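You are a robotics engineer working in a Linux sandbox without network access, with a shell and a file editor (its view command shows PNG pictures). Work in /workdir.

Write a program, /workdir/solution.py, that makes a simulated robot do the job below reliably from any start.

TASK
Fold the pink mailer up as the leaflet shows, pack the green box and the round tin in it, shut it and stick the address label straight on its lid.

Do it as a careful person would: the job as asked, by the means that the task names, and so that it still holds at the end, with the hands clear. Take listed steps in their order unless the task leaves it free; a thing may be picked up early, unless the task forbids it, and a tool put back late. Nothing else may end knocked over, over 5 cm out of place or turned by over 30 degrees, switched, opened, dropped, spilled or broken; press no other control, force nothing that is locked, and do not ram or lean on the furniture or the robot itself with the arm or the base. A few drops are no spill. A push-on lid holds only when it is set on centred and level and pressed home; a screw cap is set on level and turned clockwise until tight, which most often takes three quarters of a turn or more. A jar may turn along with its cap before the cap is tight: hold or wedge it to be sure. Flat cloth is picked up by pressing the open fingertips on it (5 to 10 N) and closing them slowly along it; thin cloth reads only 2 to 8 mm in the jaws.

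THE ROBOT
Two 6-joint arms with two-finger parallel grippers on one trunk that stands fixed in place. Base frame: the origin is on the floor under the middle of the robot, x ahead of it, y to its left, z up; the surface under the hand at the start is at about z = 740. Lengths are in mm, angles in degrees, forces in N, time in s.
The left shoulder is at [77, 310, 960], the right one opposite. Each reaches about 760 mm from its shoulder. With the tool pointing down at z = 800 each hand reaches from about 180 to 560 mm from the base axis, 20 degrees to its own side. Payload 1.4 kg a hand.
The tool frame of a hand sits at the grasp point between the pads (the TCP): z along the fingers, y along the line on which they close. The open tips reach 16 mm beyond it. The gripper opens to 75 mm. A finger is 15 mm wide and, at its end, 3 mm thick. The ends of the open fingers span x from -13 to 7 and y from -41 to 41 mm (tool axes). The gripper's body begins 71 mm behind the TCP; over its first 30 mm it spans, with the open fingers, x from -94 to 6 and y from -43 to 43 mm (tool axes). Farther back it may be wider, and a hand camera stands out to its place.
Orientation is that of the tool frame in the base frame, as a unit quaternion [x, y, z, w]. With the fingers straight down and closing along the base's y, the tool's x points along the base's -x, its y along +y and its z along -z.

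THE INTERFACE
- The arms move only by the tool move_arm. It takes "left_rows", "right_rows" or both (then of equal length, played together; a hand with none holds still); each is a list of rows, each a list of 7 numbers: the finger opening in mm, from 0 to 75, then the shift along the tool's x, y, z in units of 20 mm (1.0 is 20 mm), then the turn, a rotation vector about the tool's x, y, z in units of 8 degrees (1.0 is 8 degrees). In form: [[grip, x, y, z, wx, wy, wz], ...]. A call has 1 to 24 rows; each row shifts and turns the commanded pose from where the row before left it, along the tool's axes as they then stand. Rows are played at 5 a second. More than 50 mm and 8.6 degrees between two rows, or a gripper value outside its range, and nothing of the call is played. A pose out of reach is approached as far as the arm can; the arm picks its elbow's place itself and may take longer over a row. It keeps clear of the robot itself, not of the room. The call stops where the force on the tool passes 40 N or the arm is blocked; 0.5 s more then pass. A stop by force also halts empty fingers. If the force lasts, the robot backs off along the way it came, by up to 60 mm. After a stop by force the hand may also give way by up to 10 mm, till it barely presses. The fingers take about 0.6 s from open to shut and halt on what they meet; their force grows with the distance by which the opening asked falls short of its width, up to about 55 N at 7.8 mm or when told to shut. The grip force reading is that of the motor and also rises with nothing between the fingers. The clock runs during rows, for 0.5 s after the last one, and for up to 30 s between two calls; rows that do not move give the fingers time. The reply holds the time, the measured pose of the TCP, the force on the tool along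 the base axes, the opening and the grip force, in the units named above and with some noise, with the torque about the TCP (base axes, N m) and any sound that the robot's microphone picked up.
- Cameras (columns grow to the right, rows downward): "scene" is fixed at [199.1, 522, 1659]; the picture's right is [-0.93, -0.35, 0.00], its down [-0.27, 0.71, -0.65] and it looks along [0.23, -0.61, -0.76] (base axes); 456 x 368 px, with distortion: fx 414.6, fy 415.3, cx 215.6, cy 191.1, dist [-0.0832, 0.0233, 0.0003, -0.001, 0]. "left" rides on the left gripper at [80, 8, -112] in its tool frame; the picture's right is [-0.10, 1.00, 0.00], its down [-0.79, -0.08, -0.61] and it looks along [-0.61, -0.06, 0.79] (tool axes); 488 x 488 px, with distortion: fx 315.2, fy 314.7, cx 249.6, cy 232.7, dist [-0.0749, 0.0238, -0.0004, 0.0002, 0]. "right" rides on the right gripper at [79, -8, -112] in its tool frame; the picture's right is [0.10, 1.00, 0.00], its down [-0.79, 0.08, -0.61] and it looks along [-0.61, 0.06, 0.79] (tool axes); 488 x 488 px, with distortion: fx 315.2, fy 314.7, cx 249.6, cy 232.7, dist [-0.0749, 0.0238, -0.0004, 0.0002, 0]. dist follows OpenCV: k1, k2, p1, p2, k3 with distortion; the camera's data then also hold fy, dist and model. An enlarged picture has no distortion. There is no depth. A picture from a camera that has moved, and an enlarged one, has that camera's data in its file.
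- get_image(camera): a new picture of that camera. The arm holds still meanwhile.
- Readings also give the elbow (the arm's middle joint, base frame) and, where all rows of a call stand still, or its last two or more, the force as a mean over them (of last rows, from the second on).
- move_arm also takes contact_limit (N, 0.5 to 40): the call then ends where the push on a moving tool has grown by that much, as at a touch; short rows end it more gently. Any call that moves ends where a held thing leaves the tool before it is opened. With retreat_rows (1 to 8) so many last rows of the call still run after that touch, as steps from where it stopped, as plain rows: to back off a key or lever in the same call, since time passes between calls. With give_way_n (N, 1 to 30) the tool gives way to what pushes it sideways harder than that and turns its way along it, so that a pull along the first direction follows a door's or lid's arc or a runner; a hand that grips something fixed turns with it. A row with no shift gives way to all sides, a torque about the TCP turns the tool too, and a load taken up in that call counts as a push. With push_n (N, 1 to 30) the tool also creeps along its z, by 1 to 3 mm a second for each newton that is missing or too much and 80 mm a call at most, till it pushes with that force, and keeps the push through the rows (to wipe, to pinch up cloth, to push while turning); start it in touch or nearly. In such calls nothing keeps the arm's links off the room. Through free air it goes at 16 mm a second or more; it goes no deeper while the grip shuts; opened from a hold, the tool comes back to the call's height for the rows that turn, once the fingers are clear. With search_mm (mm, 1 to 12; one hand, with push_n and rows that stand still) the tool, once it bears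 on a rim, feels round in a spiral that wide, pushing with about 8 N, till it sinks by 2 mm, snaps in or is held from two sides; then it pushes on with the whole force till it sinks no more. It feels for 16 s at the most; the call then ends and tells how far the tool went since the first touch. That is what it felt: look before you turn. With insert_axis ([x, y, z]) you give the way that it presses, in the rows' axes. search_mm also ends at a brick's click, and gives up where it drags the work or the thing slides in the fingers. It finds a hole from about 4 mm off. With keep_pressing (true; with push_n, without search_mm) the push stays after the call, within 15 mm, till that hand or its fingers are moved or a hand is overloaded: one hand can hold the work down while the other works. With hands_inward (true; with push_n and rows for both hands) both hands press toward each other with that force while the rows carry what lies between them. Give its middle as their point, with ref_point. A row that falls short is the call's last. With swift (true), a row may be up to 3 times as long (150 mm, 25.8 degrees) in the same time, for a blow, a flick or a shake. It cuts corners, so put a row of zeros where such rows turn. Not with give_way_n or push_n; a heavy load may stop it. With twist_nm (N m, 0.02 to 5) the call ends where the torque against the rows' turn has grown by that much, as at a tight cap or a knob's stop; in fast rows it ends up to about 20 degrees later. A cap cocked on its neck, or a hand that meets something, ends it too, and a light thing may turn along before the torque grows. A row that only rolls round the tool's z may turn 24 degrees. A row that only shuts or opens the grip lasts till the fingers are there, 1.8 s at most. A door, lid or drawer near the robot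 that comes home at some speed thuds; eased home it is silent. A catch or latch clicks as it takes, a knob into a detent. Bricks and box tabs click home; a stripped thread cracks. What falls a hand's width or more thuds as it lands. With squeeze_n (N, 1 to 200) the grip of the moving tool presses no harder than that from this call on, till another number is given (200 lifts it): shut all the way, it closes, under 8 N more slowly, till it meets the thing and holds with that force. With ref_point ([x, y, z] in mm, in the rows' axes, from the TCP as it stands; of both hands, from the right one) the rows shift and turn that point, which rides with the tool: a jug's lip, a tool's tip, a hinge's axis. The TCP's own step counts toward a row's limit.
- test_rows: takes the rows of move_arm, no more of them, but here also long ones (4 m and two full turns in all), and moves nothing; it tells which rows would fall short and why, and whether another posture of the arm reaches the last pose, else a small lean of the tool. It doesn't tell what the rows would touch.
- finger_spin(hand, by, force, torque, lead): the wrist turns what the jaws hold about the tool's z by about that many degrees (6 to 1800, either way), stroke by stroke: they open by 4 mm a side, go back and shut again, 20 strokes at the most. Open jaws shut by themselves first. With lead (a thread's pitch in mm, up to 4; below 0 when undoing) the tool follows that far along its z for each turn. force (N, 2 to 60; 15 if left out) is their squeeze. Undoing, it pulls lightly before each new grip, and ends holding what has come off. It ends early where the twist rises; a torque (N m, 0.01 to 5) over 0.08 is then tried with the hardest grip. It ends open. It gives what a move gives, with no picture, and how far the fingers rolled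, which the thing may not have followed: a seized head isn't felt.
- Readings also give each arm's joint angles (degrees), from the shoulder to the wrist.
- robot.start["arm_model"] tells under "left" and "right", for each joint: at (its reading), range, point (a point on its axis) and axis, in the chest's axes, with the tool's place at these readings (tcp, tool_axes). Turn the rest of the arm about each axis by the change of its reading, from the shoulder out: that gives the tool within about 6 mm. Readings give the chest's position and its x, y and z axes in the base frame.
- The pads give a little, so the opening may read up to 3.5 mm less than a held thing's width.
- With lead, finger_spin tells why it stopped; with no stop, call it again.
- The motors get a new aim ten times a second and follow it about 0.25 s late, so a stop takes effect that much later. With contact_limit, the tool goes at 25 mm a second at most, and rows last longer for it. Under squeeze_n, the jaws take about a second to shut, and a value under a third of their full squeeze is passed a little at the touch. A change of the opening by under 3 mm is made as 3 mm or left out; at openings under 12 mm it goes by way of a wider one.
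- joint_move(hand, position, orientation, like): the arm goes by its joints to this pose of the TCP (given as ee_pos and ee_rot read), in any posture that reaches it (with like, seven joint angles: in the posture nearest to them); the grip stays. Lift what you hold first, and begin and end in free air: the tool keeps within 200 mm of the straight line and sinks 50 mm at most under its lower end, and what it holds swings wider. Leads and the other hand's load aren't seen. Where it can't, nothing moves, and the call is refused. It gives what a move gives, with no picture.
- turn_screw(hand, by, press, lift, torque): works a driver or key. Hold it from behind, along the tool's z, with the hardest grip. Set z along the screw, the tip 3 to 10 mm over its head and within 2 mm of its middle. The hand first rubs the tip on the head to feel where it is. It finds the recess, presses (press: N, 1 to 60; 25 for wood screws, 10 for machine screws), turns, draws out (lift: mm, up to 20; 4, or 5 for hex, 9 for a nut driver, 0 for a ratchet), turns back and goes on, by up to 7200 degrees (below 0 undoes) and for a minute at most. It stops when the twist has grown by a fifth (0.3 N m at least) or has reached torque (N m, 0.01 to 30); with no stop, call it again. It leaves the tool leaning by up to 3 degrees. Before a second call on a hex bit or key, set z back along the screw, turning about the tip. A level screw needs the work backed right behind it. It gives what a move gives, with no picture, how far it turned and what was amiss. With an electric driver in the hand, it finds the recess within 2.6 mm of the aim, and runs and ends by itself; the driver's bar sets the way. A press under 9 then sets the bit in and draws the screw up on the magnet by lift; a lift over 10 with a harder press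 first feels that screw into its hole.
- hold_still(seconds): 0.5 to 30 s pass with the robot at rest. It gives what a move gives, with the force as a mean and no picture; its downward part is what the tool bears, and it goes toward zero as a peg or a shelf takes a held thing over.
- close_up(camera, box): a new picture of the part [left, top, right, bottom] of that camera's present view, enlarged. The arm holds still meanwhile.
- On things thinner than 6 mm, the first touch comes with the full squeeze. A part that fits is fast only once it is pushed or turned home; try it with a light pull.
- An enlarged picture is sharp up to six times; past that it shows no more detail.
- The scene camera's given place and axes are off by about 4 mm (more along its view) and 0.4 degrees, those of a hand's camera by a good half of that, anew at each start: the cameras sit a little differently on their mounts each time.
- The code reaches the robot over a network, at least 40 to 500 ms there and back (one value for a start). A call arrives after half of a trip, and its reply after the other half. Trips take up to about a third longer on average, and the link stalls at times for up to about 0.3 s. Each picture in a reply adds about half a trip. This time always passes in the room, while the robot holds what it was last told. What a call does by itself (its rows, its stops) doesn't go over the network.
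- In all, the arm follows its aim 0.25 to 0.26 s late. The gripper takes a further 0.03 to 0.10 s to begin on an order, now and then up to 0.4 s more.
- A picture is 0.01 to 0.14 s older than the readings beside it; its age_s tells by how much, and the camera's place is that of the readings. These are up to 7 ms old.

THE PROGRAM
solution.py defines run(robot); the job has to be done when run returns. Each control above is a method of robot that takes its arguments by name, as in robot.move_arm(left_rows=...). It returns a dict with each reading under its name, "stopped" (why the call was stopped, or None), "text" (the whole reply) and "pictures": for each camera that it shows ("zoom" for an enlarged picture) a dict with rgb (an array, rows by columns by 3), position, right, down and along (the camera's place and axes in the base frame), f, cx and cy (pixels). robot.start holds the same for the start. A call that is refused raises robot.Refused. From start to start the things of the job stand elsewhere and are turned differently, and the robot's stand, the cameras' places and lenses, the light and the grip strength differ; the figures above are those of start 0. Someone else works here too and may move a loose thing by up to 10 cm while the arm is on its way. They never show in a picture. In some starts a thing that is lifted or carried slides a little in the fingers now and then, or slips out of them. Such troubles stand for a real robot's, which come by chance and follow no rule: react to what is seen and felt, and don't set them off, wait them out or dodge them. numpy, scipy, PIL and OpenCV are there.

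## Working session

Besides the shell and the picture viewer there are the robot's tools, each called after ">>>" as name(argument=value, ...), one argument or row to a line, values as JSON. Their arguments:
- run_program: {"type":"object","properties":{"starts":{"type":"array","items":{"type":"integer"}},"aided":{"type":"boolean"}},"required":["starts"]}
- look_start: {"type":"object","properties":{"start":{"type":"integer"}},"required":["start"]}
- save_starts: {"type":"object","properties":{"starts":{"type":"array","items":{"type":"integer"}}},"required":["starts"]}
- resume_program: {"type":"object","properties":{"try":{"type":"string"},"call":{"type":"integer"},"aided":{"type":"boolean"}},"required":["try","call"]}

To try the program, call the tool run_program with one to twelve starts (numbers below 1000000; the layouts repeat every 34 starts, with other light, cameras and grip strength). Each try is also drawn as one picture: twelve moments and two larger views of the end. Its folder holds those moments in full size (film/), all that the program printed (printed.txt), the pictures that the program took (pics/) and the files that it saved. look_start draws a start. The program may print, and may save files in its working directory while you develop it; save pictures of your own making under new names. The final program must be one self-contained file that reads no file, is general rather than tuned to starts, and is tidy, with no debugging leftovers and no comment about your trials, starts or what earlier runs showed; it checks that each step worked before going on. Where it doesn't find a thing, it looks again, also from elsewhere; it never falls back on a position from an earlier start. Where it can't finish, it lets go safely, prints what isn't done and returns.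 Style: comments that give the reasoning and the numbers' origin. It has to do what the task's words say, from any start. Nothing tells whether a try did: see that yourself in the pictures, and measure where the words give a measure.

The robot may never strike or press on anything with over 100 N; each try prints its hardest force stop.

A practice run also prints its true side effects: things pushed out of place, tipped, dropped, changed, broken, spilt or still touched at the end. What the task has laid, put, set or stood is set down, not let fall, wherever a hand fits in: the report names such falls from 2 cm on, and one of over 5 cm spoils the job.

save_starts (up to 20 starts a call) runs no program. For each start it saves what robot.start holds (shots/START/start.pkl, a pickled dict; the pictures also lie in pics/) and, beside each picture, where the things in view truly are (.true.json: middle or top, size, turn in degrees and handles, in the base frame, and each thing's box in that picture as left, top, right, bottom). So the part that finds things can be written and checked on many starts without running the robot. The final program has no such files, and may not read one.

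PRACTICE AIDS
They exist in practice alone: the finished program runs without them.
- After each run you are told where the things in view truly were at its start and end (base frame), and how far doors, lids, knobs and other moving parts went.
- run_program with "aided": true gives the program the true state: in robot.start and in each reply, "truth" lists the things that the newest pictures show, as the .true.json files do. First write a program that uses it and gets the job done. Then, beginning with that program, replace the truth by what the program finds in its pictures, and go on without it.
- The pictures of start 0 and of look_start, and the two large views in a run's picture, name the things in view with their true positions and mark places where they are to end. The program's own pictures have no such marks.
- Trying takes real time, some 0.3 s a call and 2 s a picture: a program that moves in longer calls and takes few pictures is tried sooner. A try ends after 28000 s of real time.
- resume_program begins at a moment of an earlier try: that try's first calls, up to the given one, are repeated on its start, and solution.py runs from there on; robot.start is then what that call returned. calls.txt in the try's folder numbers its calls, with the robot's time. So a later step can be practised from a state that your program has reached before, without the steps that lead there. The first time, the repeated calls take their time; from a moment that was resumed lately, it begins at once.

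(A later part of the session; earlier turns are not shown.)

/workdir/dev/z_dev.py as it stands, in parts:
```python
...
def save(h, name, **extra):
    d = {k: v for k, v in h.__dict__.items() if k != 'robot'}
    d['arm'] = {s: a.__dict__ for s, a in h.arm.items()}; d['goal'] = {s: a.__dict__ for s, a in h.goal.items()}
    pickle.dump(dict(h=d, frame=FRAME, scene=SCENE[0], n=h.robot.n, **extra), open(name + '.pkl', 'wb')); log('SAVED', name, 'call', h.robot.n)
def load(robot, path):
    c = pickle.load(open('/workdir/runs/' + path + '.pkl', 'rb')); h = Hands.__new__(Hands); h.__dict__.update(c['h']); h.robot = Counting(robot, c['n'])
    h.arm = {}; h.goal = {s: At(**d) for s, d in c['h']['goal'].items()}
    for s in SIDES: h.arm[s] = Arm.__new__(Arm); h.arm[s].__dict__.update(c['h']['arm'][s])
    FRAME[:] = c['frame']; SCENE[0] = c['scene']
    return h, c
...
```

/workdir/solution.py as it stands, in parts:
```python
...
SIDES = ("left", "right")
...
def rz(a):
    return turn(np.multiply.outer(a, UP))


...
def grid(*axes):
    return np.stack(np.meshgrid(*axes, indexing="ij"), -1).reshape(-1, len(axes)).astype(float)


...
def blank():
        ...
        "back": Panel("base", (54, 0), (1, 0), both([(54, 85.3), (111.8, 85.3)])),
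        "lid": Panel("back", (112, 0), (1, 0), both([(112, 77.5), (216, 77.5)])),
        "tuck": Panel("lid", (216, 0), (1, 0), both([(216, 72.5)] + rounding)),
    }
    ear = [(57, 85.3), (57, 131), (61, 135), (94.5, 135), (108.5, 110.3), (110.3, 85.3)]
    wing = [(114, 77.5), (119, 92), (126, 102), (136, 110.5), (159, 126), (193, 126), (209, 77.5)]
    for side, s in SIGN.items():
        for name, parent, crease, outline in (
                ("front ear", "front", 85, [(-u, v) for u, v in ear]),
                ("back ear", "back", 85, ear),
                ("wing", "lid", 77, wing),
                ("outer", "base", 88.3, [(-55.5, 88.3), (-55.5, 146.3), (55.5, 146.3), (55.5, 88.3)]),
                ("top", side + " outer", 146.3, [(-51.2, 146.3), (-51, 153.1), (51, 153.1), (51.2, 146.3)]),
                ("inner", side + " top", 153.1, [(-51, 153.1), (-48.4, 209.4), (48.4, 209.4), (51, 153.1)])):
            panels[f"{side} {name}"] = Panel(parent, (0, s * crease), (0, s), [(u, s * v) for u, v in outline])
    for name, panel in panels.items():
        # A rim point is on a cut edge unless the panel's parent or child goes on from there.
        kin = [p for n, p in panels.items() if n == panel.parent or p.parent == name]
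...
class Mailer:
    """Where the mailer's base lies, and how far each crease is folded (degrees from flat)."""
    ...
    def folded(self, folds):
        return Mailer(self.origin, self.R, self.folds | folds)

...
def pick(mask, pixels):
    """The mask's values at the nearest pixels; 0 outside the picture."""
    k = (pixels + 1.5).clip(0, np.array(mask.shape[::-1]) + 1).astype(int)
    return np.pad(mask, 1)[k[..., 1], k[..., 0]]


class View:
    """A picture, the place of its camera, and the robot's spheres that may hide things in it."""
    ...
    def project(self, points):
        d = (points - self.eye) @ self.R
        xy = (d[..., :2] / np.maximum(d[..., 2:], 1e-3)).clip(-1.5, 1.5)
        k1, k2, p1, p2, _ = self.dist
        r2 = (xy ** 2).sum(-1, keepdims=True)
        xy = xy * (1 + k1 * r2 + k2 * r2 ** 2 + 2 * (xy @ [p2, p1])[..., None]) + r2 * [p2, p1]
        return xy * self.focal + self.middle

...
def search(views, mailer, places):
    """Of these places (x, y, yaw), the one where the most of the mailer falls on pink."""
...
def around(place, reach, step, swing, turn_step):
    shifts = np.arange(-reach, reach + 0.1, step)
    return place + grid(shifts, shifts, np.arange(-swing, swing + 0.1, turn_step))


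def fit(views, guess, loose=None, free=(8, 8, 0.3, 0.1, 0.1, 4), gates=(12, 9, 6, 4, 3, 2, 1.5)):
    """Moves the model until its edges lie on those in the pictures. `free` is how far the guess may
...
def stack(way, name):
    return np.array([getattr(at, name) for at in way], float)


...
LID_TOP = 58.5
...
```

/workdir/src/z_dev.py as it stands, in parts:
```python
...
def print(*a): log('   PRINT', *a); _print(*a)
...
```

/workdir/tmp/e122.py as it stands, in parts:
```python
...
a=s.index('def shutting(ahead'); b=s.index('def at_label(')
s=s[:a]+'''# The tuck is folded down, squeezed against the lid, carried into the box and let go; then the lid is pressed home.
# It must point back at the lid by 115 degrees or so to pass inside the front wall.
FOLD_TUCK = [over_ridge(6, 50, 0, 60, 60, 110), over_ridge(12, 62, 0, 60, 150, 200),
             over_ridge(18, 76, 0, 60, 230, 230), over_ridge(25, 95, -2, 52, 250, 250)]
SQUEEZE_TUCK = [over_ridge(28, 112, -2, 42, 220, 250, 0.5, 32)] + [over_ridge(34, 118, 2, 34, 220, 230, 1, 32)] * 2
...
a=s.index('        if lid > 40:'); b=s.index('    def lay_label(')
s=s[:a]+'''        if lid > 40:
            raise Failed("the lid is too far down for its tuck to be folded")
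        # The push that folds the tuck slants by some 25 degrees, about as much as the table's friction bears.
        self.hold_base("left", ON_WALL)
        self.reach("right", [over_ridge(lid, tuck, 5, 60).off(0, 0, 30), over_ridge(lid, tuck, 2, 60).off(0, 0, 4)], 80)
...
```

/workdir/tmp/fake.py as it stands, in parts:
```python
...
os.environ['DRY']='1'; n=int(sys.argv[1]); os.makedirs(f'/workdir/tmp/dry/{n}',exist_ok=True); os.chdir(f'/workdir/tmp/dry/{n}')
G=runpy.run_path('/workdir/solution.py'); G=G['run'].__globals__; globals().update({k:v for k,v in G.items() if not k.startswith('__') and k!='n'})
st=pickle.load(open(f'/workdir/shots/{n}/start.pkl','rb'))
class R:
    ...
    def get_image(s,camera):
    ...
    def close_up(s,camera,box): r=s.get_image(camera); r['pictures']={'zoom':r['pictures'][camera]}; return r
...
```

View /workdir/tmp/s1.png

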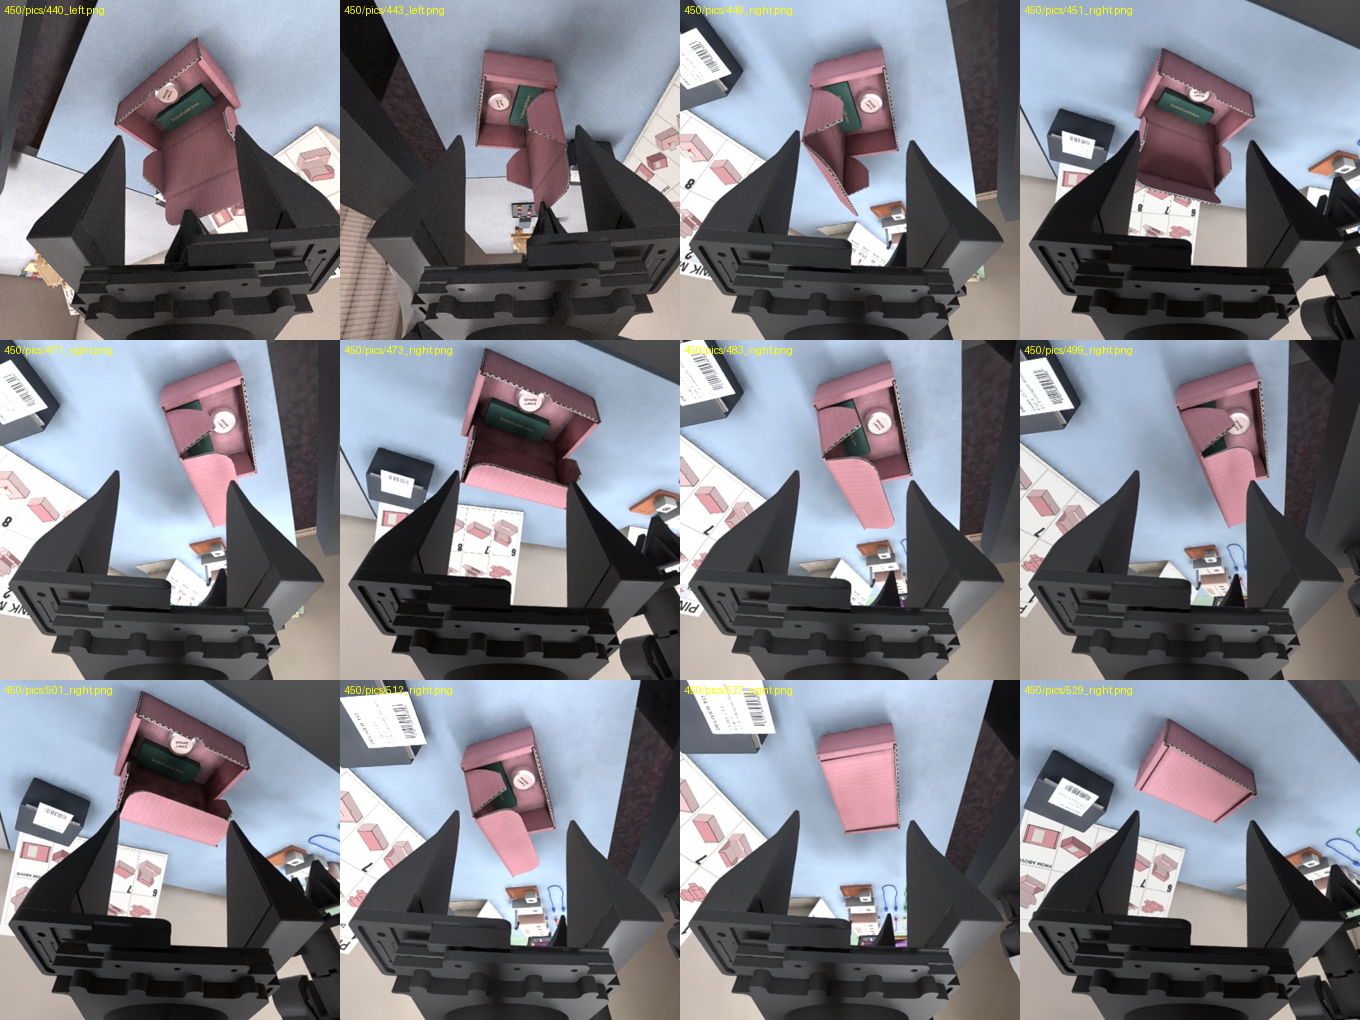

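```bash
cd /workdir && cat > tmp/lab5.py <<'EOF'
import runpy,glob,json,sys,numpy as np
from PIL import Image
G=runpy.run_path('/workdir/solution.py')['run'].__globals__; globals().update({k:v for k,v in G.items() if not k.startswith('__')})
D={442:((392,-30),-99.4),446:((392,-32),-98.8),447:((368,-41),-107.1),450:((392,-14),-88.1),455:((400,-51),-90.6),457:((353,57),-100.4),
460:((369,28),-103.7),462:((373,-34),-99.1),463:((392,-26),-91.6),465:((383,17),-103.7),471:((397,-28),-93.6),474:((382,-30),-91.6)}
folds={'back':90,'front':89,'lid':91,'tuck':89}
for s in SIDES: folds|={f'{s} {k}':v for k,v in {"outer": 90, "top": 82, "inner": 97, "back ear": 89, "front ear": 89,'wing':90}.items()}
tiles=[];out=[]
for k,(c,yaw) in D.items():
    for f in sorted(glob.glob(f'runs/122_start{k}/pics/*_left.png'))[-(3 if k in(447,463) else 2):]:
        pic=json.load(open(f[:-4]+'.json')); pic['rgb']=np.array(Image.open(f).convert('RGB'))
        v=View(pic,np.array([[0,0,0,1.]])); m=Mailer((*c,740),rz(yaw+90)).folded(folds)
        m=search([v],m,around(m.place,40,8,6,3)); m=fit([v],m,free=(25,25,25,5,5,5),gates=(20,16,12,9,6,4,3,2,1.5))
        spots = grid(np.arange(-50, 51, 2), np.arange(-74, 75, 2), [LID_TOP]); px=v.project(spots@m.R.T+m.origin)
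        w0=(pick(~v.pink&~v.dark,px)>0).astype(np.uint8).reshape(51,-1); w=cv2.morphologyEx(w0, cv2.MORPH_OPEN, np.ones((5, 5)))
        n=(pick(~v.pink,px)>0).astype(np.uint8).reshape(51,-1); n=cv2.morphologyEx(n, cv2.MORPH_OPEN, np.ones((5, 5)))
        print(k,f[-12:-9],'support %.2f'%m.support,'white',4*w0.sum(),'opened',4*w.sum(),'not pink opened',4*n.sum())
        rgb=np.stack([pick(v.rgb[...,i],px) for i in range(3)],-1).reshape(51,-1,3)
        tiles.append(np.vstack([rgb,np.repeat(w0[...,None]*255,3,2),np.repeat(w[...,None]*255,3,2)])); out.append((k,f,v,m))
tiles+= [tiles[0]*0]*(-len(tiles)%9)
im=np.vstack([np.hstack(tiles[i:i+9]) for i in range(0,len(tiles),9)]).astype('u1')
Image.fromarray(cv2.resize(im,None,fx=2,fy=2,interpolation=0)).save('tmp/s1.png')
import pickle; pickle.dump([(k,f,m.origin,m.R) for k,f,v,m in out],open('tmp/lab5.pkl','wb'))
EOF
python3 tmp/lab5.py; grep -n '"label"' src/g_bench.py
```

```text
442 471 support 0.92 white 5252 opened 5184 not pink opened 5184
442 481 support 0.92 white 5192 opened 5076 not pink opened 5076
446 494 support 0.90 white 5168 opened 5108 not pink opened 5108
446 504 support 0.93 white 4824 opened 4692 not pink opened 4692
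447 473 support 0.91 white 2452 opened 1536 not pink opened 1536
447 493 support 0.90 white 5076 opened 4992 not pink opened 4992
447 504 support 0.89 white 3260 opened 2920 not pink opened 2920
450 551 support 0.91 white 4720 opened 4488 not pink opened 4488
450 562 support 0.89 white 4684 opened 4544 not pink opened 4544
455 503 support 0.92 white 5160 opened 5084 not pink opened 5084
455 514 support 0.91 white 5104 opened 5040 not pink opened 5040
457 523 support 0.88 white 5316 opened 5268 not pink opened 5268
457 534 support 0.88 white 5356 opened 5324 not pink opened 5324
460 502 support 0.91 white 5252 opened 5232 not pink opened 5232
460 513 support 0.76 white 5404 opened 5368 not pink opened 5368
462 498 support 0.91 white 5104 opened 5044 not pink opened 5044
462 508 support 0.93 white 5092 opened 5004 not pink opened 5004
463 477 support 0.91 white 5284 opened 5216 not pink opened 5216
463 496 support 0.91 white 5240 opened 5168 not pink opened 5168
463 507 support 0.90 white 5056 opened 4940 not pink opened 4940
465 466 support 0.92 white 4524 opened 4472 not pink opened 4472
465 476 support 0.90 white 4516 opened 4476 not pink opened 4476
471 464 support 0.93 white 5180 opened 5120 not pink opened 5120
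471 475 support 0.94 white 5236 opened 5208 not pink opened 5208
474 508 support 0.92 white 5260 opened 5164 not pink opened 5164
474 519 support 0.90 white 5288 opened 5224 not pink opened 5224
35:            "tin": [tin & pale, tin & (red - blue > 0.05)], "label": label}
44:          "label": (vec(80, 60, 0.3), 75.3, BOX_CORNERS)}
70:        if block.misfit < 2 and (name != "label" or pick(masks["dark"], beside).mean() > 0.6):
93:        if name == "label":  # it sticks out 25 mm from the top of its feeder
109:        block = Block(block.at(43, 0, -75), block.yaw, (150, 150, 9)) if name == "label" else block
```

View /workdir/tmp/s1.png

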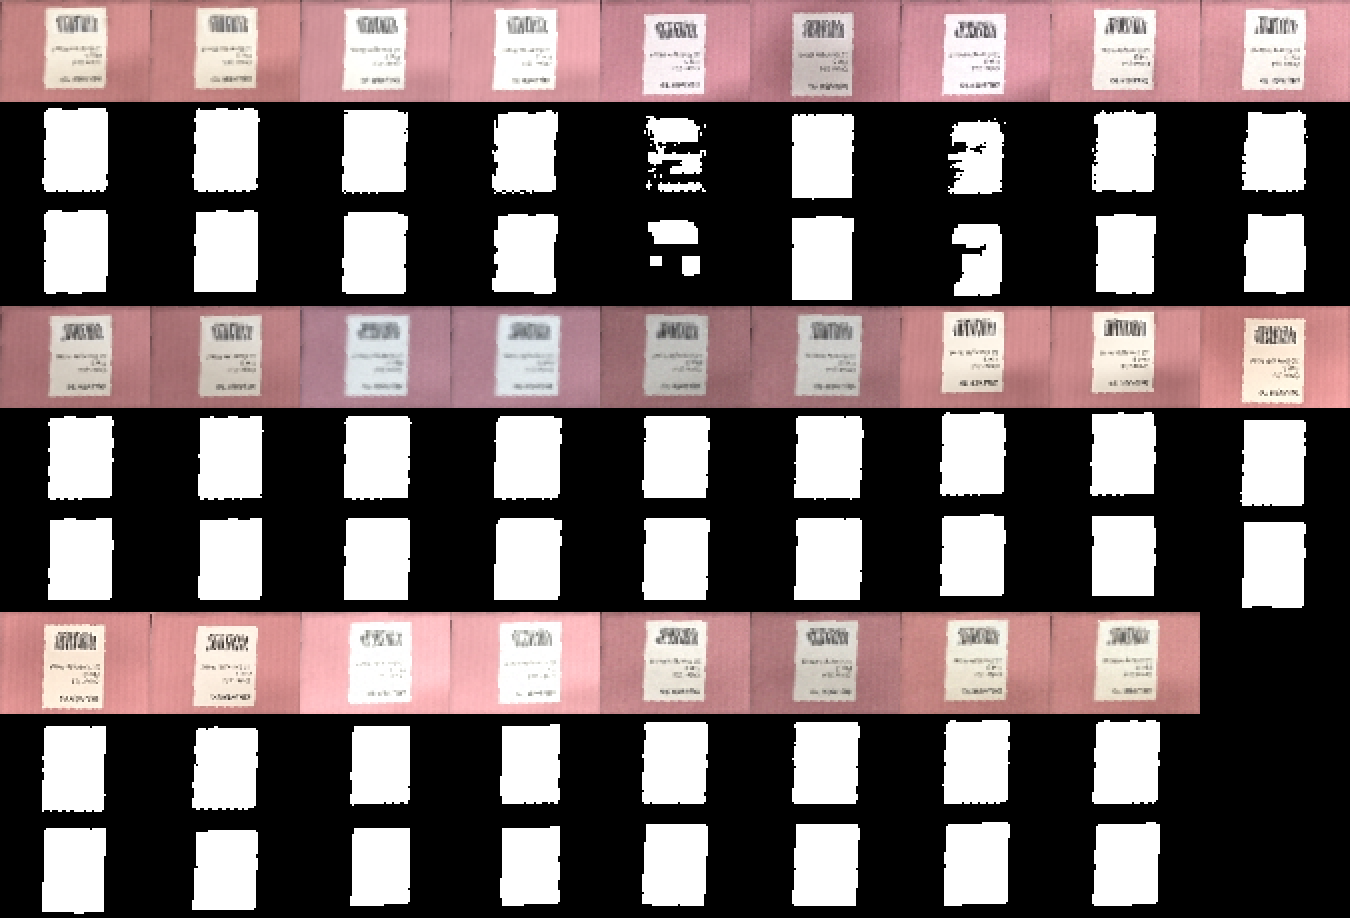

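View /workdir/runs/122_start463/pics/464_left.png

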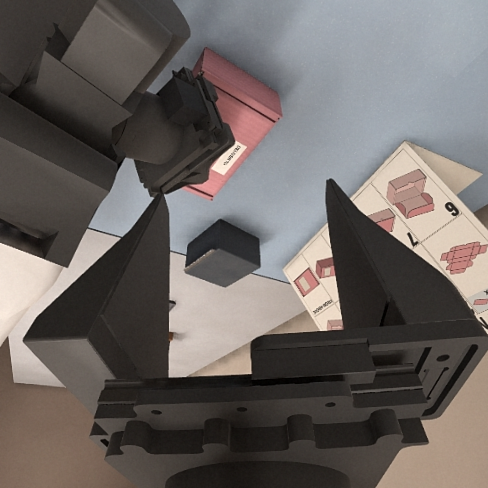

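```bash
cd /workdir && sed -n 388,430p runs/122_start463/calls.txt | cut -c1-200; ls runs/122_start463/pics | grep png | tail -16 | tr '\n' ' '; sed -n 95,170p src/e_hands.py
```

```text
388 774.3 s move_arm
389 774.7 s get_image
390 778.8 s move_arm
391 780.5 s move_arm
392 780.9 s get_image
393 783.8 s move_arm
394 785.7 s move_arm
395 787.5 s move_arm
396 790.0 s move_arm
397 792.2 s move_arm
398 793.9 s move_arm
399 795.2 s move_arm
400 797.3 s move_arm
401 799.6 s move_arm
402 801.4 s move_arm
403 803.0 s move_arm
404 804.1 s move_arm
405 805.2 s move_arm
406 806.3 s move_arm
407 807.4 s move_arm
408 809.0 s move_arm
409 810.0 s move_arm
410 812.5 s move_arm
411 813.6 s joint_move
412 814.0 s get_image
413 817.4 s move_arm
414 818.5 s joint_move
415 820.5 s move_arm
416 822.0 s move_arm
417 824.1 s move_arm
418 825.3 s move_arm
419 827.6 s move_arm
420 828.6 s move_arm
421 829.7 s move_arm
422 832.8 s move_arm
423 834.9 s move_arm
424 835.3 s get_image
425 837.5 s move_arm
426 839.4 s move_arm
427 839.7 s get_image
428 842.3 s move_arm
429 842.6 s get_image
430 845.4 s move_arm
422_right.png 438_right.png 440_right.png 443_right.png 464_left.png 477_left.png 480_right.png 482_right.png 484_right.png 486_right.png 488_right.png 490_right.png 492_right.png 494_right.png 496_left.png 507_left.png     def retrim(self, side):
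        """For a hand that has come to rest in free air: the next move makes up for what it is off."""
        miss = self.wish[side] - self.joints(side)
        self.trim[side] = (self.trim[side] + 0.5 * miss * (np.abs(self.slack[side]) == 1)).clip(-1.5, 1.5)
        self.wish[side] = self.joints(side)

    def track(self, side, way, speed):
        """Straight lines through the way points. A newton moves the command by up to 7 mm, so a
        change of force is spread over several rows too."""
        rows, here = [], self.goal[side]
        for goal in way:
            n = int(np.ceil(max(norm(goal.tip - here.tip) / (0.2 * speed), norm(turn_of(here.R.T @ goal.R)) / 7,
                                norm(goal.push - here.push) / 2.5, 1) - 1e-3))
            rows += [here.towards(goal, (k + 1) / n) for k in range(n)]
            here = goal
        return Track(self.arm[side], rows)

    def play(self, tracks, **options):
        """Plays tracks for one hand or both together. Gives the number of rows that are left when
        the robot stops early, and why it did. A row that falls a little short ends only its call."""
        first, length = 0, max(len(track.way) for track in tracks.values())
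        while first < length:
            rows, aims, numbers = {}, {}, np.arange(first, min(first + 24, length))
            for side, track in tracks.items():
                k = numbers.clip(0, len(track.way) - 1)
                aims[side] = np.vstack([self.aim[side], self.commands(side, track.aims[k])])
                p, R = self.arm[side].chain(aims[side])[:2]
                back = inverse(R[:-1])
                rows[side + "_rows"] = np.c_[stack(track.way, "grip")[k].clip(0, 75), apply(back, np.diff(p, axis=0)) / 20,
                                             turn_of(back @ R[1:]) / 8]
            steps = np.vstack(list(rows.values()))
            if norm(steps[:, 1:4]).max() > 2.45 or norm(steps[:, 4:]).max() > 1.06:
                options = options | {"swift": True}
            try:
                self.reply = self.robot.move_arm(**{name: r.tolist() for name, r in rows.items()}, **options)
            except self.robot.Refused as why:
                return length - first, str(why)
            text = self.reply["text"]
            self.heard += "".join(re.findall(r"heard:.*", text))
            stop = re.search(r"stopped in row (\d+).*", text)
            short = re.search(r"out of reach.*?row (\d+).*short by ([\d.]+).*", text)
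            played = min(int((stop or short)[1]), len(numbers)) if stop or short else len(numbers)
            first += played
            for side, track in tracks.items():
                k, (before, last) = min(first, len(track.way)) - 1, aims[side][played - 1:played + 1]
                self.aim[side], self.wish[side], self.goal[side] = last, track.aims[k], track.way[k]
                if f"{side} hand out of reach" in text and short:  # the command stays where the arm could get to
                    step = 20 * norm(rows[side + "_rows"][played - 1, 1:4])
                    self.aim[side] = last + (before - last) * min(float(short[2]) / max(step, 1), 1)
                    self.adrift.add(side)
            if stop or self.reply["stopped"] and not short:
                for side in SIDES:
                    self.halted(side)
                return length - first + 1, stop[0] if stop else self.reply["stopped"]
            before, self.short = self.short, float(short[2]) if short else 0
            if self.short > max(before + 3, 25):
                return length - first, short[0]
        return 0, None

    def wait(self, seconds):
        self.reply = self.robot.hold_still(seconds=seconds)

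    def view(self, camera):
        """A new picture; a hand's camera gets its calibrated place."""
        view = View(self.robot.get_image(camera=camera)["pictures"][camera], np.vstack([self.spheres(side) for side in SIDES]))
        if camera in SIDES:
            view.side, view.joints = camera, self.joints(camera)
            p, R = self.arm[camera].chain(view.joints)[:2]
            view.mount = R.T @ (view.eye - p), R.T @ view.R
            view.eye, view.R = self.arm[camera].camera(view.joints, view.mount)
        return view
```

```bash
cd /workdir; cat tmp/revive.py; cat tmp/lg.sh; awk '$2>838 && $2<955' runs/122_start450/calls.txt | cut -c1-60 | tr '\n' ';'; sed -n 1,58p src/z_dev.py; sed -n 113,120p src/z_dev.py; sed -n 190,205p src/z_dev.py
```

```text
def revive(robot, path='/workdir/runs/111_start413/ck0.pkl', n=362):
    j, d = unpk(path, Counting(robot)); Dev.job = j
    for k, v in d.items(): setattr(Dev, k, v)
    Dev.n = Dev.moved = n; Dev.aided = True; j.cheat = True; j.tried = 0; j.taken_at = None; j.hands.short = 0
    j.hands.reply = robot.start
    for s in SIDES:
        j.hands.trim[s] = np.zeros(6); j.hands.goal[s] = At(*j.hands.pose(s), j.hands.width(s)); j.hands.anchor(s)
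    j.hands.robot.get_image(camera='scene')
    log('TRUTH', truth_line())
    folds = {f'{s} {k}': v for s in SIDES for k, v in ROLLED.items() if k not in ('front', 'back')} | {'front': 88, 'back': 89, 'left wing': 89, 'right wing': 89}
    j.mailer = j.mailer.folded(folds | {k: v for k, v in true_folds().items() if k in ('lid', 'tuck')}).placed(*true_place())
    j.locked = set(folds); j.worked = {'lid', 'tuck'}; j.packed = set(LOOSE)
    for k in LOOSE: j.bench.blocks.pop(k, None)
    j.look('right', 110)
    return j
def revive_mid(robot, at, path='/workdir/runs/111_start413/ck0.pkl', n=369):
    j, d = unpk(path, Counting(robot)); Dev.job = j
    for k, v in d.items(): setattr(Dev, k, v)
    Dev.n = Dev.moved = n; Dev.aided = True; j.cheat = True; j.tried = 0; j.taken_at = None; j.hands.short = 0
    j.hands.reply = robot.start; log(robot.start['text'][:1500])
    folds = {f'{s} {k}': v for s in SIDES for k, v in ROLLED.items() if k not in ('front', 'back')} | {'front': 88, 'back': 89, 'left wing': 89, 'right wing': 89}
    j.mailer = j.mailer.folded(folds | {'lid': 2, 'tuck': 41}).placed(376.2, -27.5, -13.3)
    j.locked = set(folds); j.worked = {'lid', 'tuck'}; j.packed = set(LOOSE)
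    for k in LOOSE: j.bench.blocks.pop(k, None)
    for s in SIDES: j.hands.trim[s] = np.zeros(6); j.hands.goal[s] = At(*j.hands.pose(s), j.hands.width(s)); j.hands.halted(s)
    h = j.hands; g = j.at('right', at); h.goal['right'] = g; h.aim['right'] = h.wish['right'] = Track(h.arm['right'], [g]).aims[0]
    p, R = h.pose('right'); log('HAND', j.mailer.R.T @ (p - j.mailer.origin), 'd', j.mailer.R.T @ (p - g.tip))
    j.holds['right'] = 'ridge'
    return j
#!/bin/bash
cd /workdir; cut -c1-260 runs/$1/log.txt | sed -E 's/ [LR](fe|be|o|t|i)=[0-9-]+//g; s/\?[A-Za-z,]*//; s/_run_module_as_main\/_run_code//' | grep -v travel/travel
python3 - "$1" <<'P'
exec(open('tmp/load.py').read())
fs=sorted(glob.glob(f'runs/{sys.argv[1]}/v*.jpg'))
if fs: sheet([label(cv2.resize(cv2.imread(f),(400,320)),f.split('/')[-1]) for f in fs],4,'tmp/s1.png')
P
394 838.2 s hold_still;395 841.4 s move_arm;396 843.3 s move_arm;397 843.8 s get_image;398 846.6 s move_arm;399 847.2 s get_image;400 849.5 s move_arm;401 851.1 s move_arm;402 853.1 s move_arm;403 856.3 s move_arm;404 857.7 s move_arm;405 861.9 s move_arm;406 864.2 s move_arm;407 865.9 s move_arm;408 868.7 s move_arm;409 871.1 s move_arm;410 872.5 s move_arm;411 876.5 s hold_still;412 879.4 s move_arm;413 881.0 s move_arm;414 883.0 s move_arm;415 884.2 s joint_move;416 886.1 s move_arm;417 887.3 s joint_move;418 887.8 s get_image;419 890.5 s move_arm;420 891.0 s get_image;421 897.0 s move_arm;422 898.7 s move_arm;423 900.9 s move_arm;424 902.3 s move_arm;425 904.8 s move_arm;426 906.2 s move_arm;427 909.0 s move_arm;428 910.8 s move_arm;429 912.7 s move_arm;430 913.2 s get_image;431 915.4 s move_arm;432 917.0 s move_arm;433 919.0 s move_arm;434 920.6 s move_arm;435 922.0 s move_arm;436 926.5 s move_arm;437 928.5 s move_arm;438 931.3 s move_arm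;439 933.7 s move_arm;440 935.1 s move_arm;441 939.1 s hold_still;442 942.1 s move_arm;443 944.0 s move_arm;444 945.8 s move_arm;445 946.2 s get_image;446 948.9 s move_arm;447 949.4 s get_image;

# ---------------------------------------------------------------- development aids
import pickle, os, sys, time, glob, traceback, json
np.set_printoptions(precision=1, suppress=True, linewidth=220)
_log = open('log.txt', 'w', buffering=1)
def log(*a): _log.write(' '.join(map(str, a)) + '\n')
NAMES = {'front':'front wall','back':'back wall','lid':'lid','tuck':'tuck flap'}
SHORT = {'front':'F','back':'B','lid':'lid','tuck':'tuck'}
for _s in SIDES:
    for _a,_b,_k in (('front ear','front ear','fe'),('back ear','back ear','be'),('outer','outer wall','o'),('top','wall top','t'),('inner','inner wall','i'),('wing','lid wing','w')):
        NAMES[f'{_s} {_a}'] = f'{_s} {_b}'; SHORT[f'{_s} {_a}'] = _s[0].upper()+_k
class Dev: fresh = set(); moved = 0; job = None; truth = {}; n = 0; gauge = None; t = 0; shots = 0
def true_place():
    m = Dev.truth.get('pink mailer')
    return None if m is None else gauged(vec(*m['centre'][:2], m['yaw'] + 90))
def gauged(p):
    if Dev.gauge is None: return p
    a, b = Dev.gauge; d = rz(b[2] - a[2])[:2, :2] @ (p[:2] - a[:2]) + b[:2]
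    return vec(*d, p[2] + b[2] - a[2])
def true_folds(): return {k: Dev.truth['pink mailer ' + n]['now'] for k, n in NAMES.items() if 'pink mailer ' + n in Dev.fresh}
def fold_line(f): return ' '.join(f'{SHORT[k]}={v:.0f}' for k, v in f.items() if k in SHORT and abs(v) > 0.6)
def truth_line():
    m = Dev.truth.get('pink mailer')
    return (f"{true_place()} tilt {m['tilt']} " if m else '') + fold_line(true_folds()) + ' ?' + ','.join(SHORT[k] for k in NAMES if k not in true_folds())
class Counting:
    def __init__(s, robot): s._r = robot; s.start = robot.start; s.Refused = robot.Refused
    def __getattr__(s, k):
        f = getattr(s._r, k)
        def g(**kw):
            try: r = f(**kw)
            except s.Refused as e: log('    ! refused', k, str(e)[:200]); raise
            Dev.n += 1; Dev.t = r.get('t', Dev.t)
            if 't' in r: Dev.moved = Dev.n
            if 't' in r and k not in ('get_image', 'close_up'): Dev.fresh = set()
            if r.get('truth') is not None and r.get('pictures'): Dev.truth.update({t['name']: t for t in r['truth']}); Dev.fresh = Dev.fresh | {t['name'] for t in r['truth']}
            if k in ('move_arm', 'joint_move', 'hold_still'):
                for line in r['text'].split('\n'):
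                    if not line.startswith(('t:', 'stops so far', 'left_', 'right_', 'left joints', 'right joints', 'chest')): log('    !', line[:230])
            return r
        return g
_play = Hands.play
def _logged_play(self, tracks, **options):
    out = _play(self, tracks, **options); m = Dev.job.mailer if Dev.job else None
    o, M = (m.origin, m.R) if m else (np.zeros(3), np.eye(3))
    where = [f.name for f in traceback.extract_stack()[:-1] if f.name not in ('play', 'move', '<module>', 'run', 'main', 'do', '<lambda>', 'go', 'reach', 'insist', 'face', 'dev_run')][-2:]
    for s, tr in tracks.items():
        p, Rr = self.pose(s); a = tr.way[-1]
        log(f"#{Dev.n} {self.reply['t']} {'/'.join(where)} {s[0].upper()}{len(tr.way)} at {M.T@(p-o)} d {M.T@(p-a.tip)} r {M.T@turn_of(Rr@a.R.T)} F {M.T@self.reply[s+'_contact_force']}{' w %.1f' % self.width(s) if a.grip < 74 else ''}{' g %.0f' % self.reply[s+'_grip_force'] if a.grip < 1 and self.width(s) > 1 else ''}", out[1] or '')
        LAGS.append((s, tr.aims[-1], self.joints(s), tr.aims[-1] - tr.aims[max(-2, -len(tr.aims))], norm(a.push), self.trim[s], self.slack[s], where[-1], Dev.n))
    return out
LAGS = []
Hands.play = _logged_play
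def scene_shot(j, tag='', half=190, centre=None):
    sc = Dev.scene; d = np.array([sc['right'], sc['down'], sc['along']]) @ ((j.mailer.at(20, 0, 50) if centre is None else centre) - sc['position'])
    x, y, w = sc['cx'] + sc['f']*d[0]/d[2], sc['cy'] + sc['f']*d[1]/d[2], sc['f']*half/d[2]
    r = j.hands.robot.close_up(camera='scene', box=[max(0,x-w), max(0,y-w*.8), min(455,x+w), min(367,y+w*.8)])
    cv2.imwrite(f'v{Dev.n:03d}{tag}.jpg', r['pictures']['zoom']['rgb'][..., ::-1]); log(f'#{Dev.n}   >> {tag}', truth_line())
    def peek(self, tag=''):
        if tag == 'held' and not DRY: pickle.dump(dict(view=slim(self.hands.view('right')), pose=self.hands.pose('right'), place=self.mailer.place), open('held.pkl', 'wb')); return
        if DRY or not Dev.aided: return
        if tag: return scene_shot(self, tag)
        im = self.hands.robot.get_image(camera='scene')['pictures']['scene']['rgb']; log(f'#{Dev.n}   >>', truth_line())
        sc = Dev.scene; d = np.array([sc['right'], sc['down'], sc['along']]) @ (self.mailer.at(20, 0, 70) - sc['position'])
        x, y = int(np.clip(sc['cx'] + sc['f']*d[0]/d[2], 95, 360)), int(np.clip(sc['cy'] + sc['f']*d[1]/d[2], 85, 282))
        cv2.imwrite(f'v{Dev.n:03d}.jpg', cv2.resize(np.asarray(im)[y-85:y+85, x-95:x+95, ::-1], None, fx=2.5, fy=2.5, interpolation=cv2.INTER_CUBIC))
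M_ = [None]
def resumed(robot):
    key = lambda r: vec(r['t'], *r['left_joint angles'], *r['right_joint angles'])
    d, _, path = min((norm(np.load(f) - key(robot.start)), -os.path.getmtime(f), f[:-4]) for f in glob.glob('/workdir/runs/*/ck*.npy'))
    log('RESUME', path, round(d, 1)); j, d = unpk(path + '.pkl', Counting(robot)); Dev.job = j
    for k, v in d.items(): setattr(Dev, k, v)
    Dev.n = Dev.moved = d.get('moved', Dev.n - 1); Dev.aided = robot.start.get('truth') is not None; j.cheat = Dev.aided; j.hands.short = 0; j.tried = 0; j.taken_at = None
    return j
def tip_shot(j, side, finger=0, half=60, tag=''):
    g = j.hands.width(side) / 2 * finger; x, y = 249.6 + 315 * (g + 8 * (1 if side == 'right' else -1)) / 150, 232.7 - 315 * 0.1
    if not hasattr(Dev, 'mount'): Dev.mount = {}
    if side not in Dev.mount: Dev.mount[side] = j.hands.view(side)
    v = Dev.mount[side]; v.eye, v.R = j.hands.arm[side].camera(j.hands.joints(side), v.mount); p, R = j.hands.pose(side)
    x, y = v.project(p + g * R[:, 1])
    r = j.hands.robot.close_up(camera=side, box=[max(0, x - half), max(0, y - half), min(487, x + half), min(487, y + half)])
    cv2.imwrite(f'v{Dev.n:03d}{tag}.jpg', r['pictures']['zoom']['rgb'][..., ::-1]); log(f'#{Dev.n}   >> {tag}', truth_line())
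```

```bash
cd /workdir && python3 - <<'EOF'
import glob,re
for f in sorted(glob.glob('runs/122_start*/calls.txt')):
    L=[l.split() for l in open(f) if l[0].isdigit()]
    P=open(f.replace('calls','printed')).read()
    t0=float(re.search(r'(\d+) s, bending the tuck flap: done',P)[1])
    S=[(l[0],float(l[1]),l[3]) for l in L if float(l[1])>=t0-0.6]
    k=next(i for i,s in enumerate(S) if s[2]=='hold_still')
    print(f[14:17],' '.join('%.1f'%(b[1]-a[1]) for a,b in zip(S[:k],S[1:k+1])))
EOF
cat > solution.py <<'EOF'
import numpy as np, cv2
def show(r):
    for t in r.get('truth') or []:
        if t['name']=='pink mailer': print('  mailer',t['centre'],t['yaw'],t.get('tilt'))
        elif any(k in t['name'] for k in ('lid','tuck','back wall','front wall')): print('  ',t['name'],t.get('now'))
def run(robot):
    print(robot.start['text'][:1400])
    r=robot.get_image(camera='scene'); show(r)
    sc=r['pictures']['scene']; d=np.array([sc['right'],sc['down'],sc['along']])@(np.array([390,-15,830])-sc['position'])
    x,y,w=sc['cx']+sc['f']*d[0]/d[2],sc['cy']+sc['f']*d[1]/d[2],sc['f']*190/d[2]
    r=robot.close_up(camera='scene',box=[max(0,x-w),max(0,y-w*.8),min(455,x+w),min(367,y+w*.8)])
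    for c in ('left','right'): show(robot.get_image(camera=c))
EOF
```

```text
442 0.1 1.9 1.2 1.5 2.7 1.0 3.7 1.6 2.3 2.0 1.0 3.5
446 0.1 1.9 1.3 1.6 2.8 1.0 3.3 1.6 2.6 2.1 1.0 3.6
447 0.1 1.9 1.2 1.7 2.9 1.1 3.1 1.7 2.5 2.1 1.0 3.6
450 0.6 2.3 1.6 2.0 3.2 1.4 4.2 2.3 1.7 2.8 2.4 1.4 4.0
455 0.3 2.4 1.4 1.9 2.7 1.4 3.5 1.8 2.7 2.2 1.3 3.9
457 0.3 2.2 1.4 1.8 2.6 1.2 3.8 2.3 1.4 2.7 2.1 1.1 3.8
460 0.1 2.0 1.2 1.6 2.2 1.0 3.2 2.2 1.2 2.5 2.0 1.0 3.6
462 0.5 2.3 1.6 1.9 2.6 1.4 4.0 2.6 1.6 2.8 2.4 1.4 3.9
463 0.3 2.3 1.5 1.8 2.7 1.2 4.0 1.9 2.7 2.4 1.3 4.0
465 0.4 2.3 1.4 1.8 3.0 1.2 4.0 1.8 2.6 2.3 1.3 3.9
471 0.5 2.3 1.6 2.0 3.1 1.4 3.5 2.0 2.7 2.4 1.4 3.9
474 0.3 2.0 1.5 1.8 2.9 1.3 3.2 2.4 1.4 2.7 2.3 1.3 3.8
```

>>> resume_program(
  try="122_start450",
  call=407,
  aided=true,
)

```text
start 450: the program ran to its end; ended at 869 s after 4 calls; force stops 1, the hardest at 40 N; side effects: mo mailer lid is still touched; mo mailer flap is still touched; mo mailer left side is still touched; mo mailer left roll is still touched; picture: runs/123_start450/film.png
truly, at the start (base frame, mm): pink mailer middle [341.0, 7.0, 741.0], turned -85.0 degrees; green box middle [580.0, 238.0, 749.0], turned 89.0 degrees; pink mailer inside top [345.0, 7.0, 743.0], turned -85.0 degrees; round tin middle [431.0, 259.0, 748.0], turned 10.0 degrees; address label middle [522.0, -184.0, 815.0], turned -100.0 degrees; pink mailer right outer wall middle [352.0, -110.0, 741.0], turned to -0.0 degrees (shut 90.0, open 0.0); pink mailer right front ear middle [270.0, -108.0, 741.0], turned to -0.0 degrees (shut 90.0, open 0.0); pink mailer right wall top middle [355.0, -142.0, 741.0], turned to 0.0 degrees (shut 90.0, open 0.0); pink mailer right inner wall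 middle [357.0, -174.0, 741.0], turned to 0.0 degrees (shut 90.0, open 0.0); pink mailer front wall middle [259.0, 0.0, 741.0], turned to 0.0 degrees (shut 90.0, open 0.0); pink mailer right back ear middle [432.0, -94.0, 741.0], turned to 0.0 degrees (shut 90.0, open 0.0); pink mailer left inner wall middle [325.0, 188.0, 741.0], turned to 0.0 degrees (shut 90.0, open 0.0); pink mailer back wall middle [424.0, 14.0, 741.0], turned to -0.0 degrees (shut 90.0, open 0.0); pink mailer left wall top middle [328.0, 156.0, 741.0], turned to 0.0 degrees (shut 90.0, open 0.0); pink mailer left outer wall middle [331.0, 124.0, 741.0], turned to -0.0 degrees (shut 90.0, open 0.0); pink mailer left back ear middle [413.0, 122.0, 741.0], turned to 0.0 degrees (shut 90.0, open 0.0)
truly, at the end (base frame, mm): pink mailer middle [362.0, 18.0, 741.0], turned -107.0 degrees; green box middle [388.0, 5.0, 752.0], turned 72.0 degrees; round tin middle [343.0, 21.0, 751.0], turned 97.0 degrees; address label middle [522.0, -184.0, 815.0], turned -100.0 degrees; pink mailer left wall top middle [387.0, 100.0, 800.0], turned to 82.5 degrees (shut 90.0, open 0.0); pink mailer tuck flap middle [385.0, 11.0, 880.0], turned to 144.1 degrees (shut 90.0, open 0.0); pink mailer lid middle [404.0, 5.0, 851.0], turned to 8.3 degrees (shut 90.0, open 0.0); pink mailer left outer wall middle [388.0, 103.0, 771.0], turned to 89.6 degrees (shut 90.0, open 0.0); pink mailer left front ear middle [357.0, 108.0, 769.0], turned to 89.6 degrees (shut 90.0, open 0.0); pink mailer left inner wall middle [386.0, 96.0, 772.0], turned to 96.7 degrees (shut 90.0, open 0.0); pink mailer right lid wing middle [362.0, -62.0, 848.0], turned to 89.9 degrees (shut 90.0, open 0.0); pink mailer left lid wing middle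 [406.0, 86.0, 848.0], turned to 89.0 degrees (shut 90.0, open 0.0); pink mailer right wall top middle [338.0, -64.0, 800.0], turned to 82.1 degrees (shut 90.0, open 0.0); pink mailer back wall middle [413.0, 3.0, 771.0], turned to 91.3 degrees (shut 90.0, open 0.0); pink mailer right inner wall middle [339.0, -60.0, 772.0], turned to 97.1 degrees (shut 90.0, open 0.0); pink mailer front wall middle [310.0, 33.0, 770.0], turned to 89.6 degrees (shut 90.0, open 0.0)
truly, parts that move: pink mailer right outer wall turns from 90 (shut) to 0 (open) degrees: -0 at the start, -3.9 to 90.6 on the way, 89.6 at the end; pink mailer right front ear turns from 90 (shut) to 0 (open) degrees: -0 at the start, -27.1 to 156 on the way, 89.5 at the end; pink mailer right wall top turns from 90 (shut) to 0 (open) degrees: 0 at the start, -0.4 to 98.6 on the way, 82.1 at the end; pink mailer right inner wall turns from 90 (shut) to 0 (open) degrees: 0 at the start, -2.1 to 108.7 on the way, 97.1 at the end; pink mailer front wall turns from 90 (shut) to 0 (open) degrees: 0 at the start, 0 to 146 on the way, 89.6 at the end; pink mailer right back ear turns from 90 (shut) to 0 (open) degrees: 0 at the start, -8.7 to 161.7 on the way, 89.5 at the end; pink mailer left inner wall turns from 90 (shut) to 0 (open) degrees: 0 at the start, -2.1 to 108.9 on the way, 96.7 at the end; pink mailer back wall turns from 90 (shut) to 0 (open) degrees: -0 at the start, -0 to 91.3 on the way, 91.3 at the end
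t: 865.9
left_ee_pos: [373.3, 118.0, 808.7]
left_ee_rot: [0.691, 0.559, -0.364, 0.277]
left_contact_force: [-1.7, -0.8, 10.0]
left_wrist_torque: [0.0, 0.18, -0.01]
left_width: 29.8
left_grip_force: 0.0
left_joint angles: [12.5, 32.7, 0.0, 112.6, 36.5, 35.6, -90.5]
left_elbow: [219.2, 265.1, 1182.1]
right_ee_pos: [381.3, -19.5, 868.8]
right_ee_rot: [-0.619, 0.778, 0.052, 0.097]
right_contact_force: [-2.4, -5.9, -0.8]
right_wrist_torque: [0.07, -0.25, -0.06]
right_width: 33.2
right_grip_force: 4.8
right_joint angles: [42.4, 34.6, 0.0, 83.9, 50.0, 84.8, -34.1]
right_elbow: [185.0, -184.9, 1177.1]
left joints allow a turn about the tool's z of: [20.0, -220.0]
right joints allow a turn about the tool's z of: [160.0, -80.0]
chest position: [-0.1, 0.1, 960.0]
chest axes: [[1.0, 0.0, 0.0001], [0.0, 1.0, 0.0], [-0.0001, 0.0, 1.0]]
stops so far: 1, the hardest at 40 N
  mailer [363.0, 18.0, 741.0] -106.0 0
   pink mailer tuck flap 144.1
   pink mailer lid 8.2
   pink mailer right lid wing 89.9
   pink mailer left lid wing 89.0
   pink mailer back wall 91.3
  mailer [362.0, 18.0, 741.0] -107.0 0
   pink mailer tuck flap 144.1
   pink mailer lid 8.3
   pink mailer right lid wing 89.9
   pink mailer left lid wing 89.0
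   pink mailer back wall 91.3
  mailer [362.0, 18.0, 741.0] -107.0 0
   pink mailer tuck flap 144.1
   pink mailer lid 8.3
   pink mailer right lid wing 89.9
   pink mailer left lid wing 89.0
   pink mailer back wall 91.3
   pink mailer front wall 89.6
```

```bash
cd /workdir && cp old/solution_122.py solution.py && for d in runs/122_start*; do cmp solution.py $d/solution.py || echo DIFF $d; done; python3 -m py_compile solution.py && echo compiled; grep -n "^import\|^from" solution.py; echo "-- leftovers:"; grep -n -i "peek\|truth\|pickle\|open(\|imwrite\|debug\|TODO\|np.load\|/workdir" solution.py; echo "-- comments on trials:"; grep -n -i "#.*\(trial\|start [0-9]\|earlier run\|runs\b\|tested\|practice\)" solution.py; echo "-- prints:"; grep -n "print(" solution.py; wc solution.py
```

```text
compiled
10:import re
11:from contextlib import suppress
13:import cv2
14:import numpy as np
15:from scipy.ndimage import binary_fill_holes, distance_transform_edt, map_coordinates
16:from scipy.optimize import least_squares
17:from scipy.spatial import cKDTree
18:from scipy.spatial.transform import Rotation
-- leftovers:
-- comments on trials:
308:# Its own axes: u runs towards the lid, v to the left, z up, from the table under the base's middle.
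-- prints:
2252:                print(f"{what}: {why}")
2256:            print(f"{self.hands.reply['t']:.0f} s, {what}: {'done' if done() else 'not yet'}{seen}")
2311:        print(f"Not done: {what} ({why!r}), nor the steps after it.")
2314:        print(f"The mailer is packed and shut. Its label lies {abs(job.label_on_lid()[2]):.0f} degrees off straight.")
  2314  16003 124139 solution.py
```

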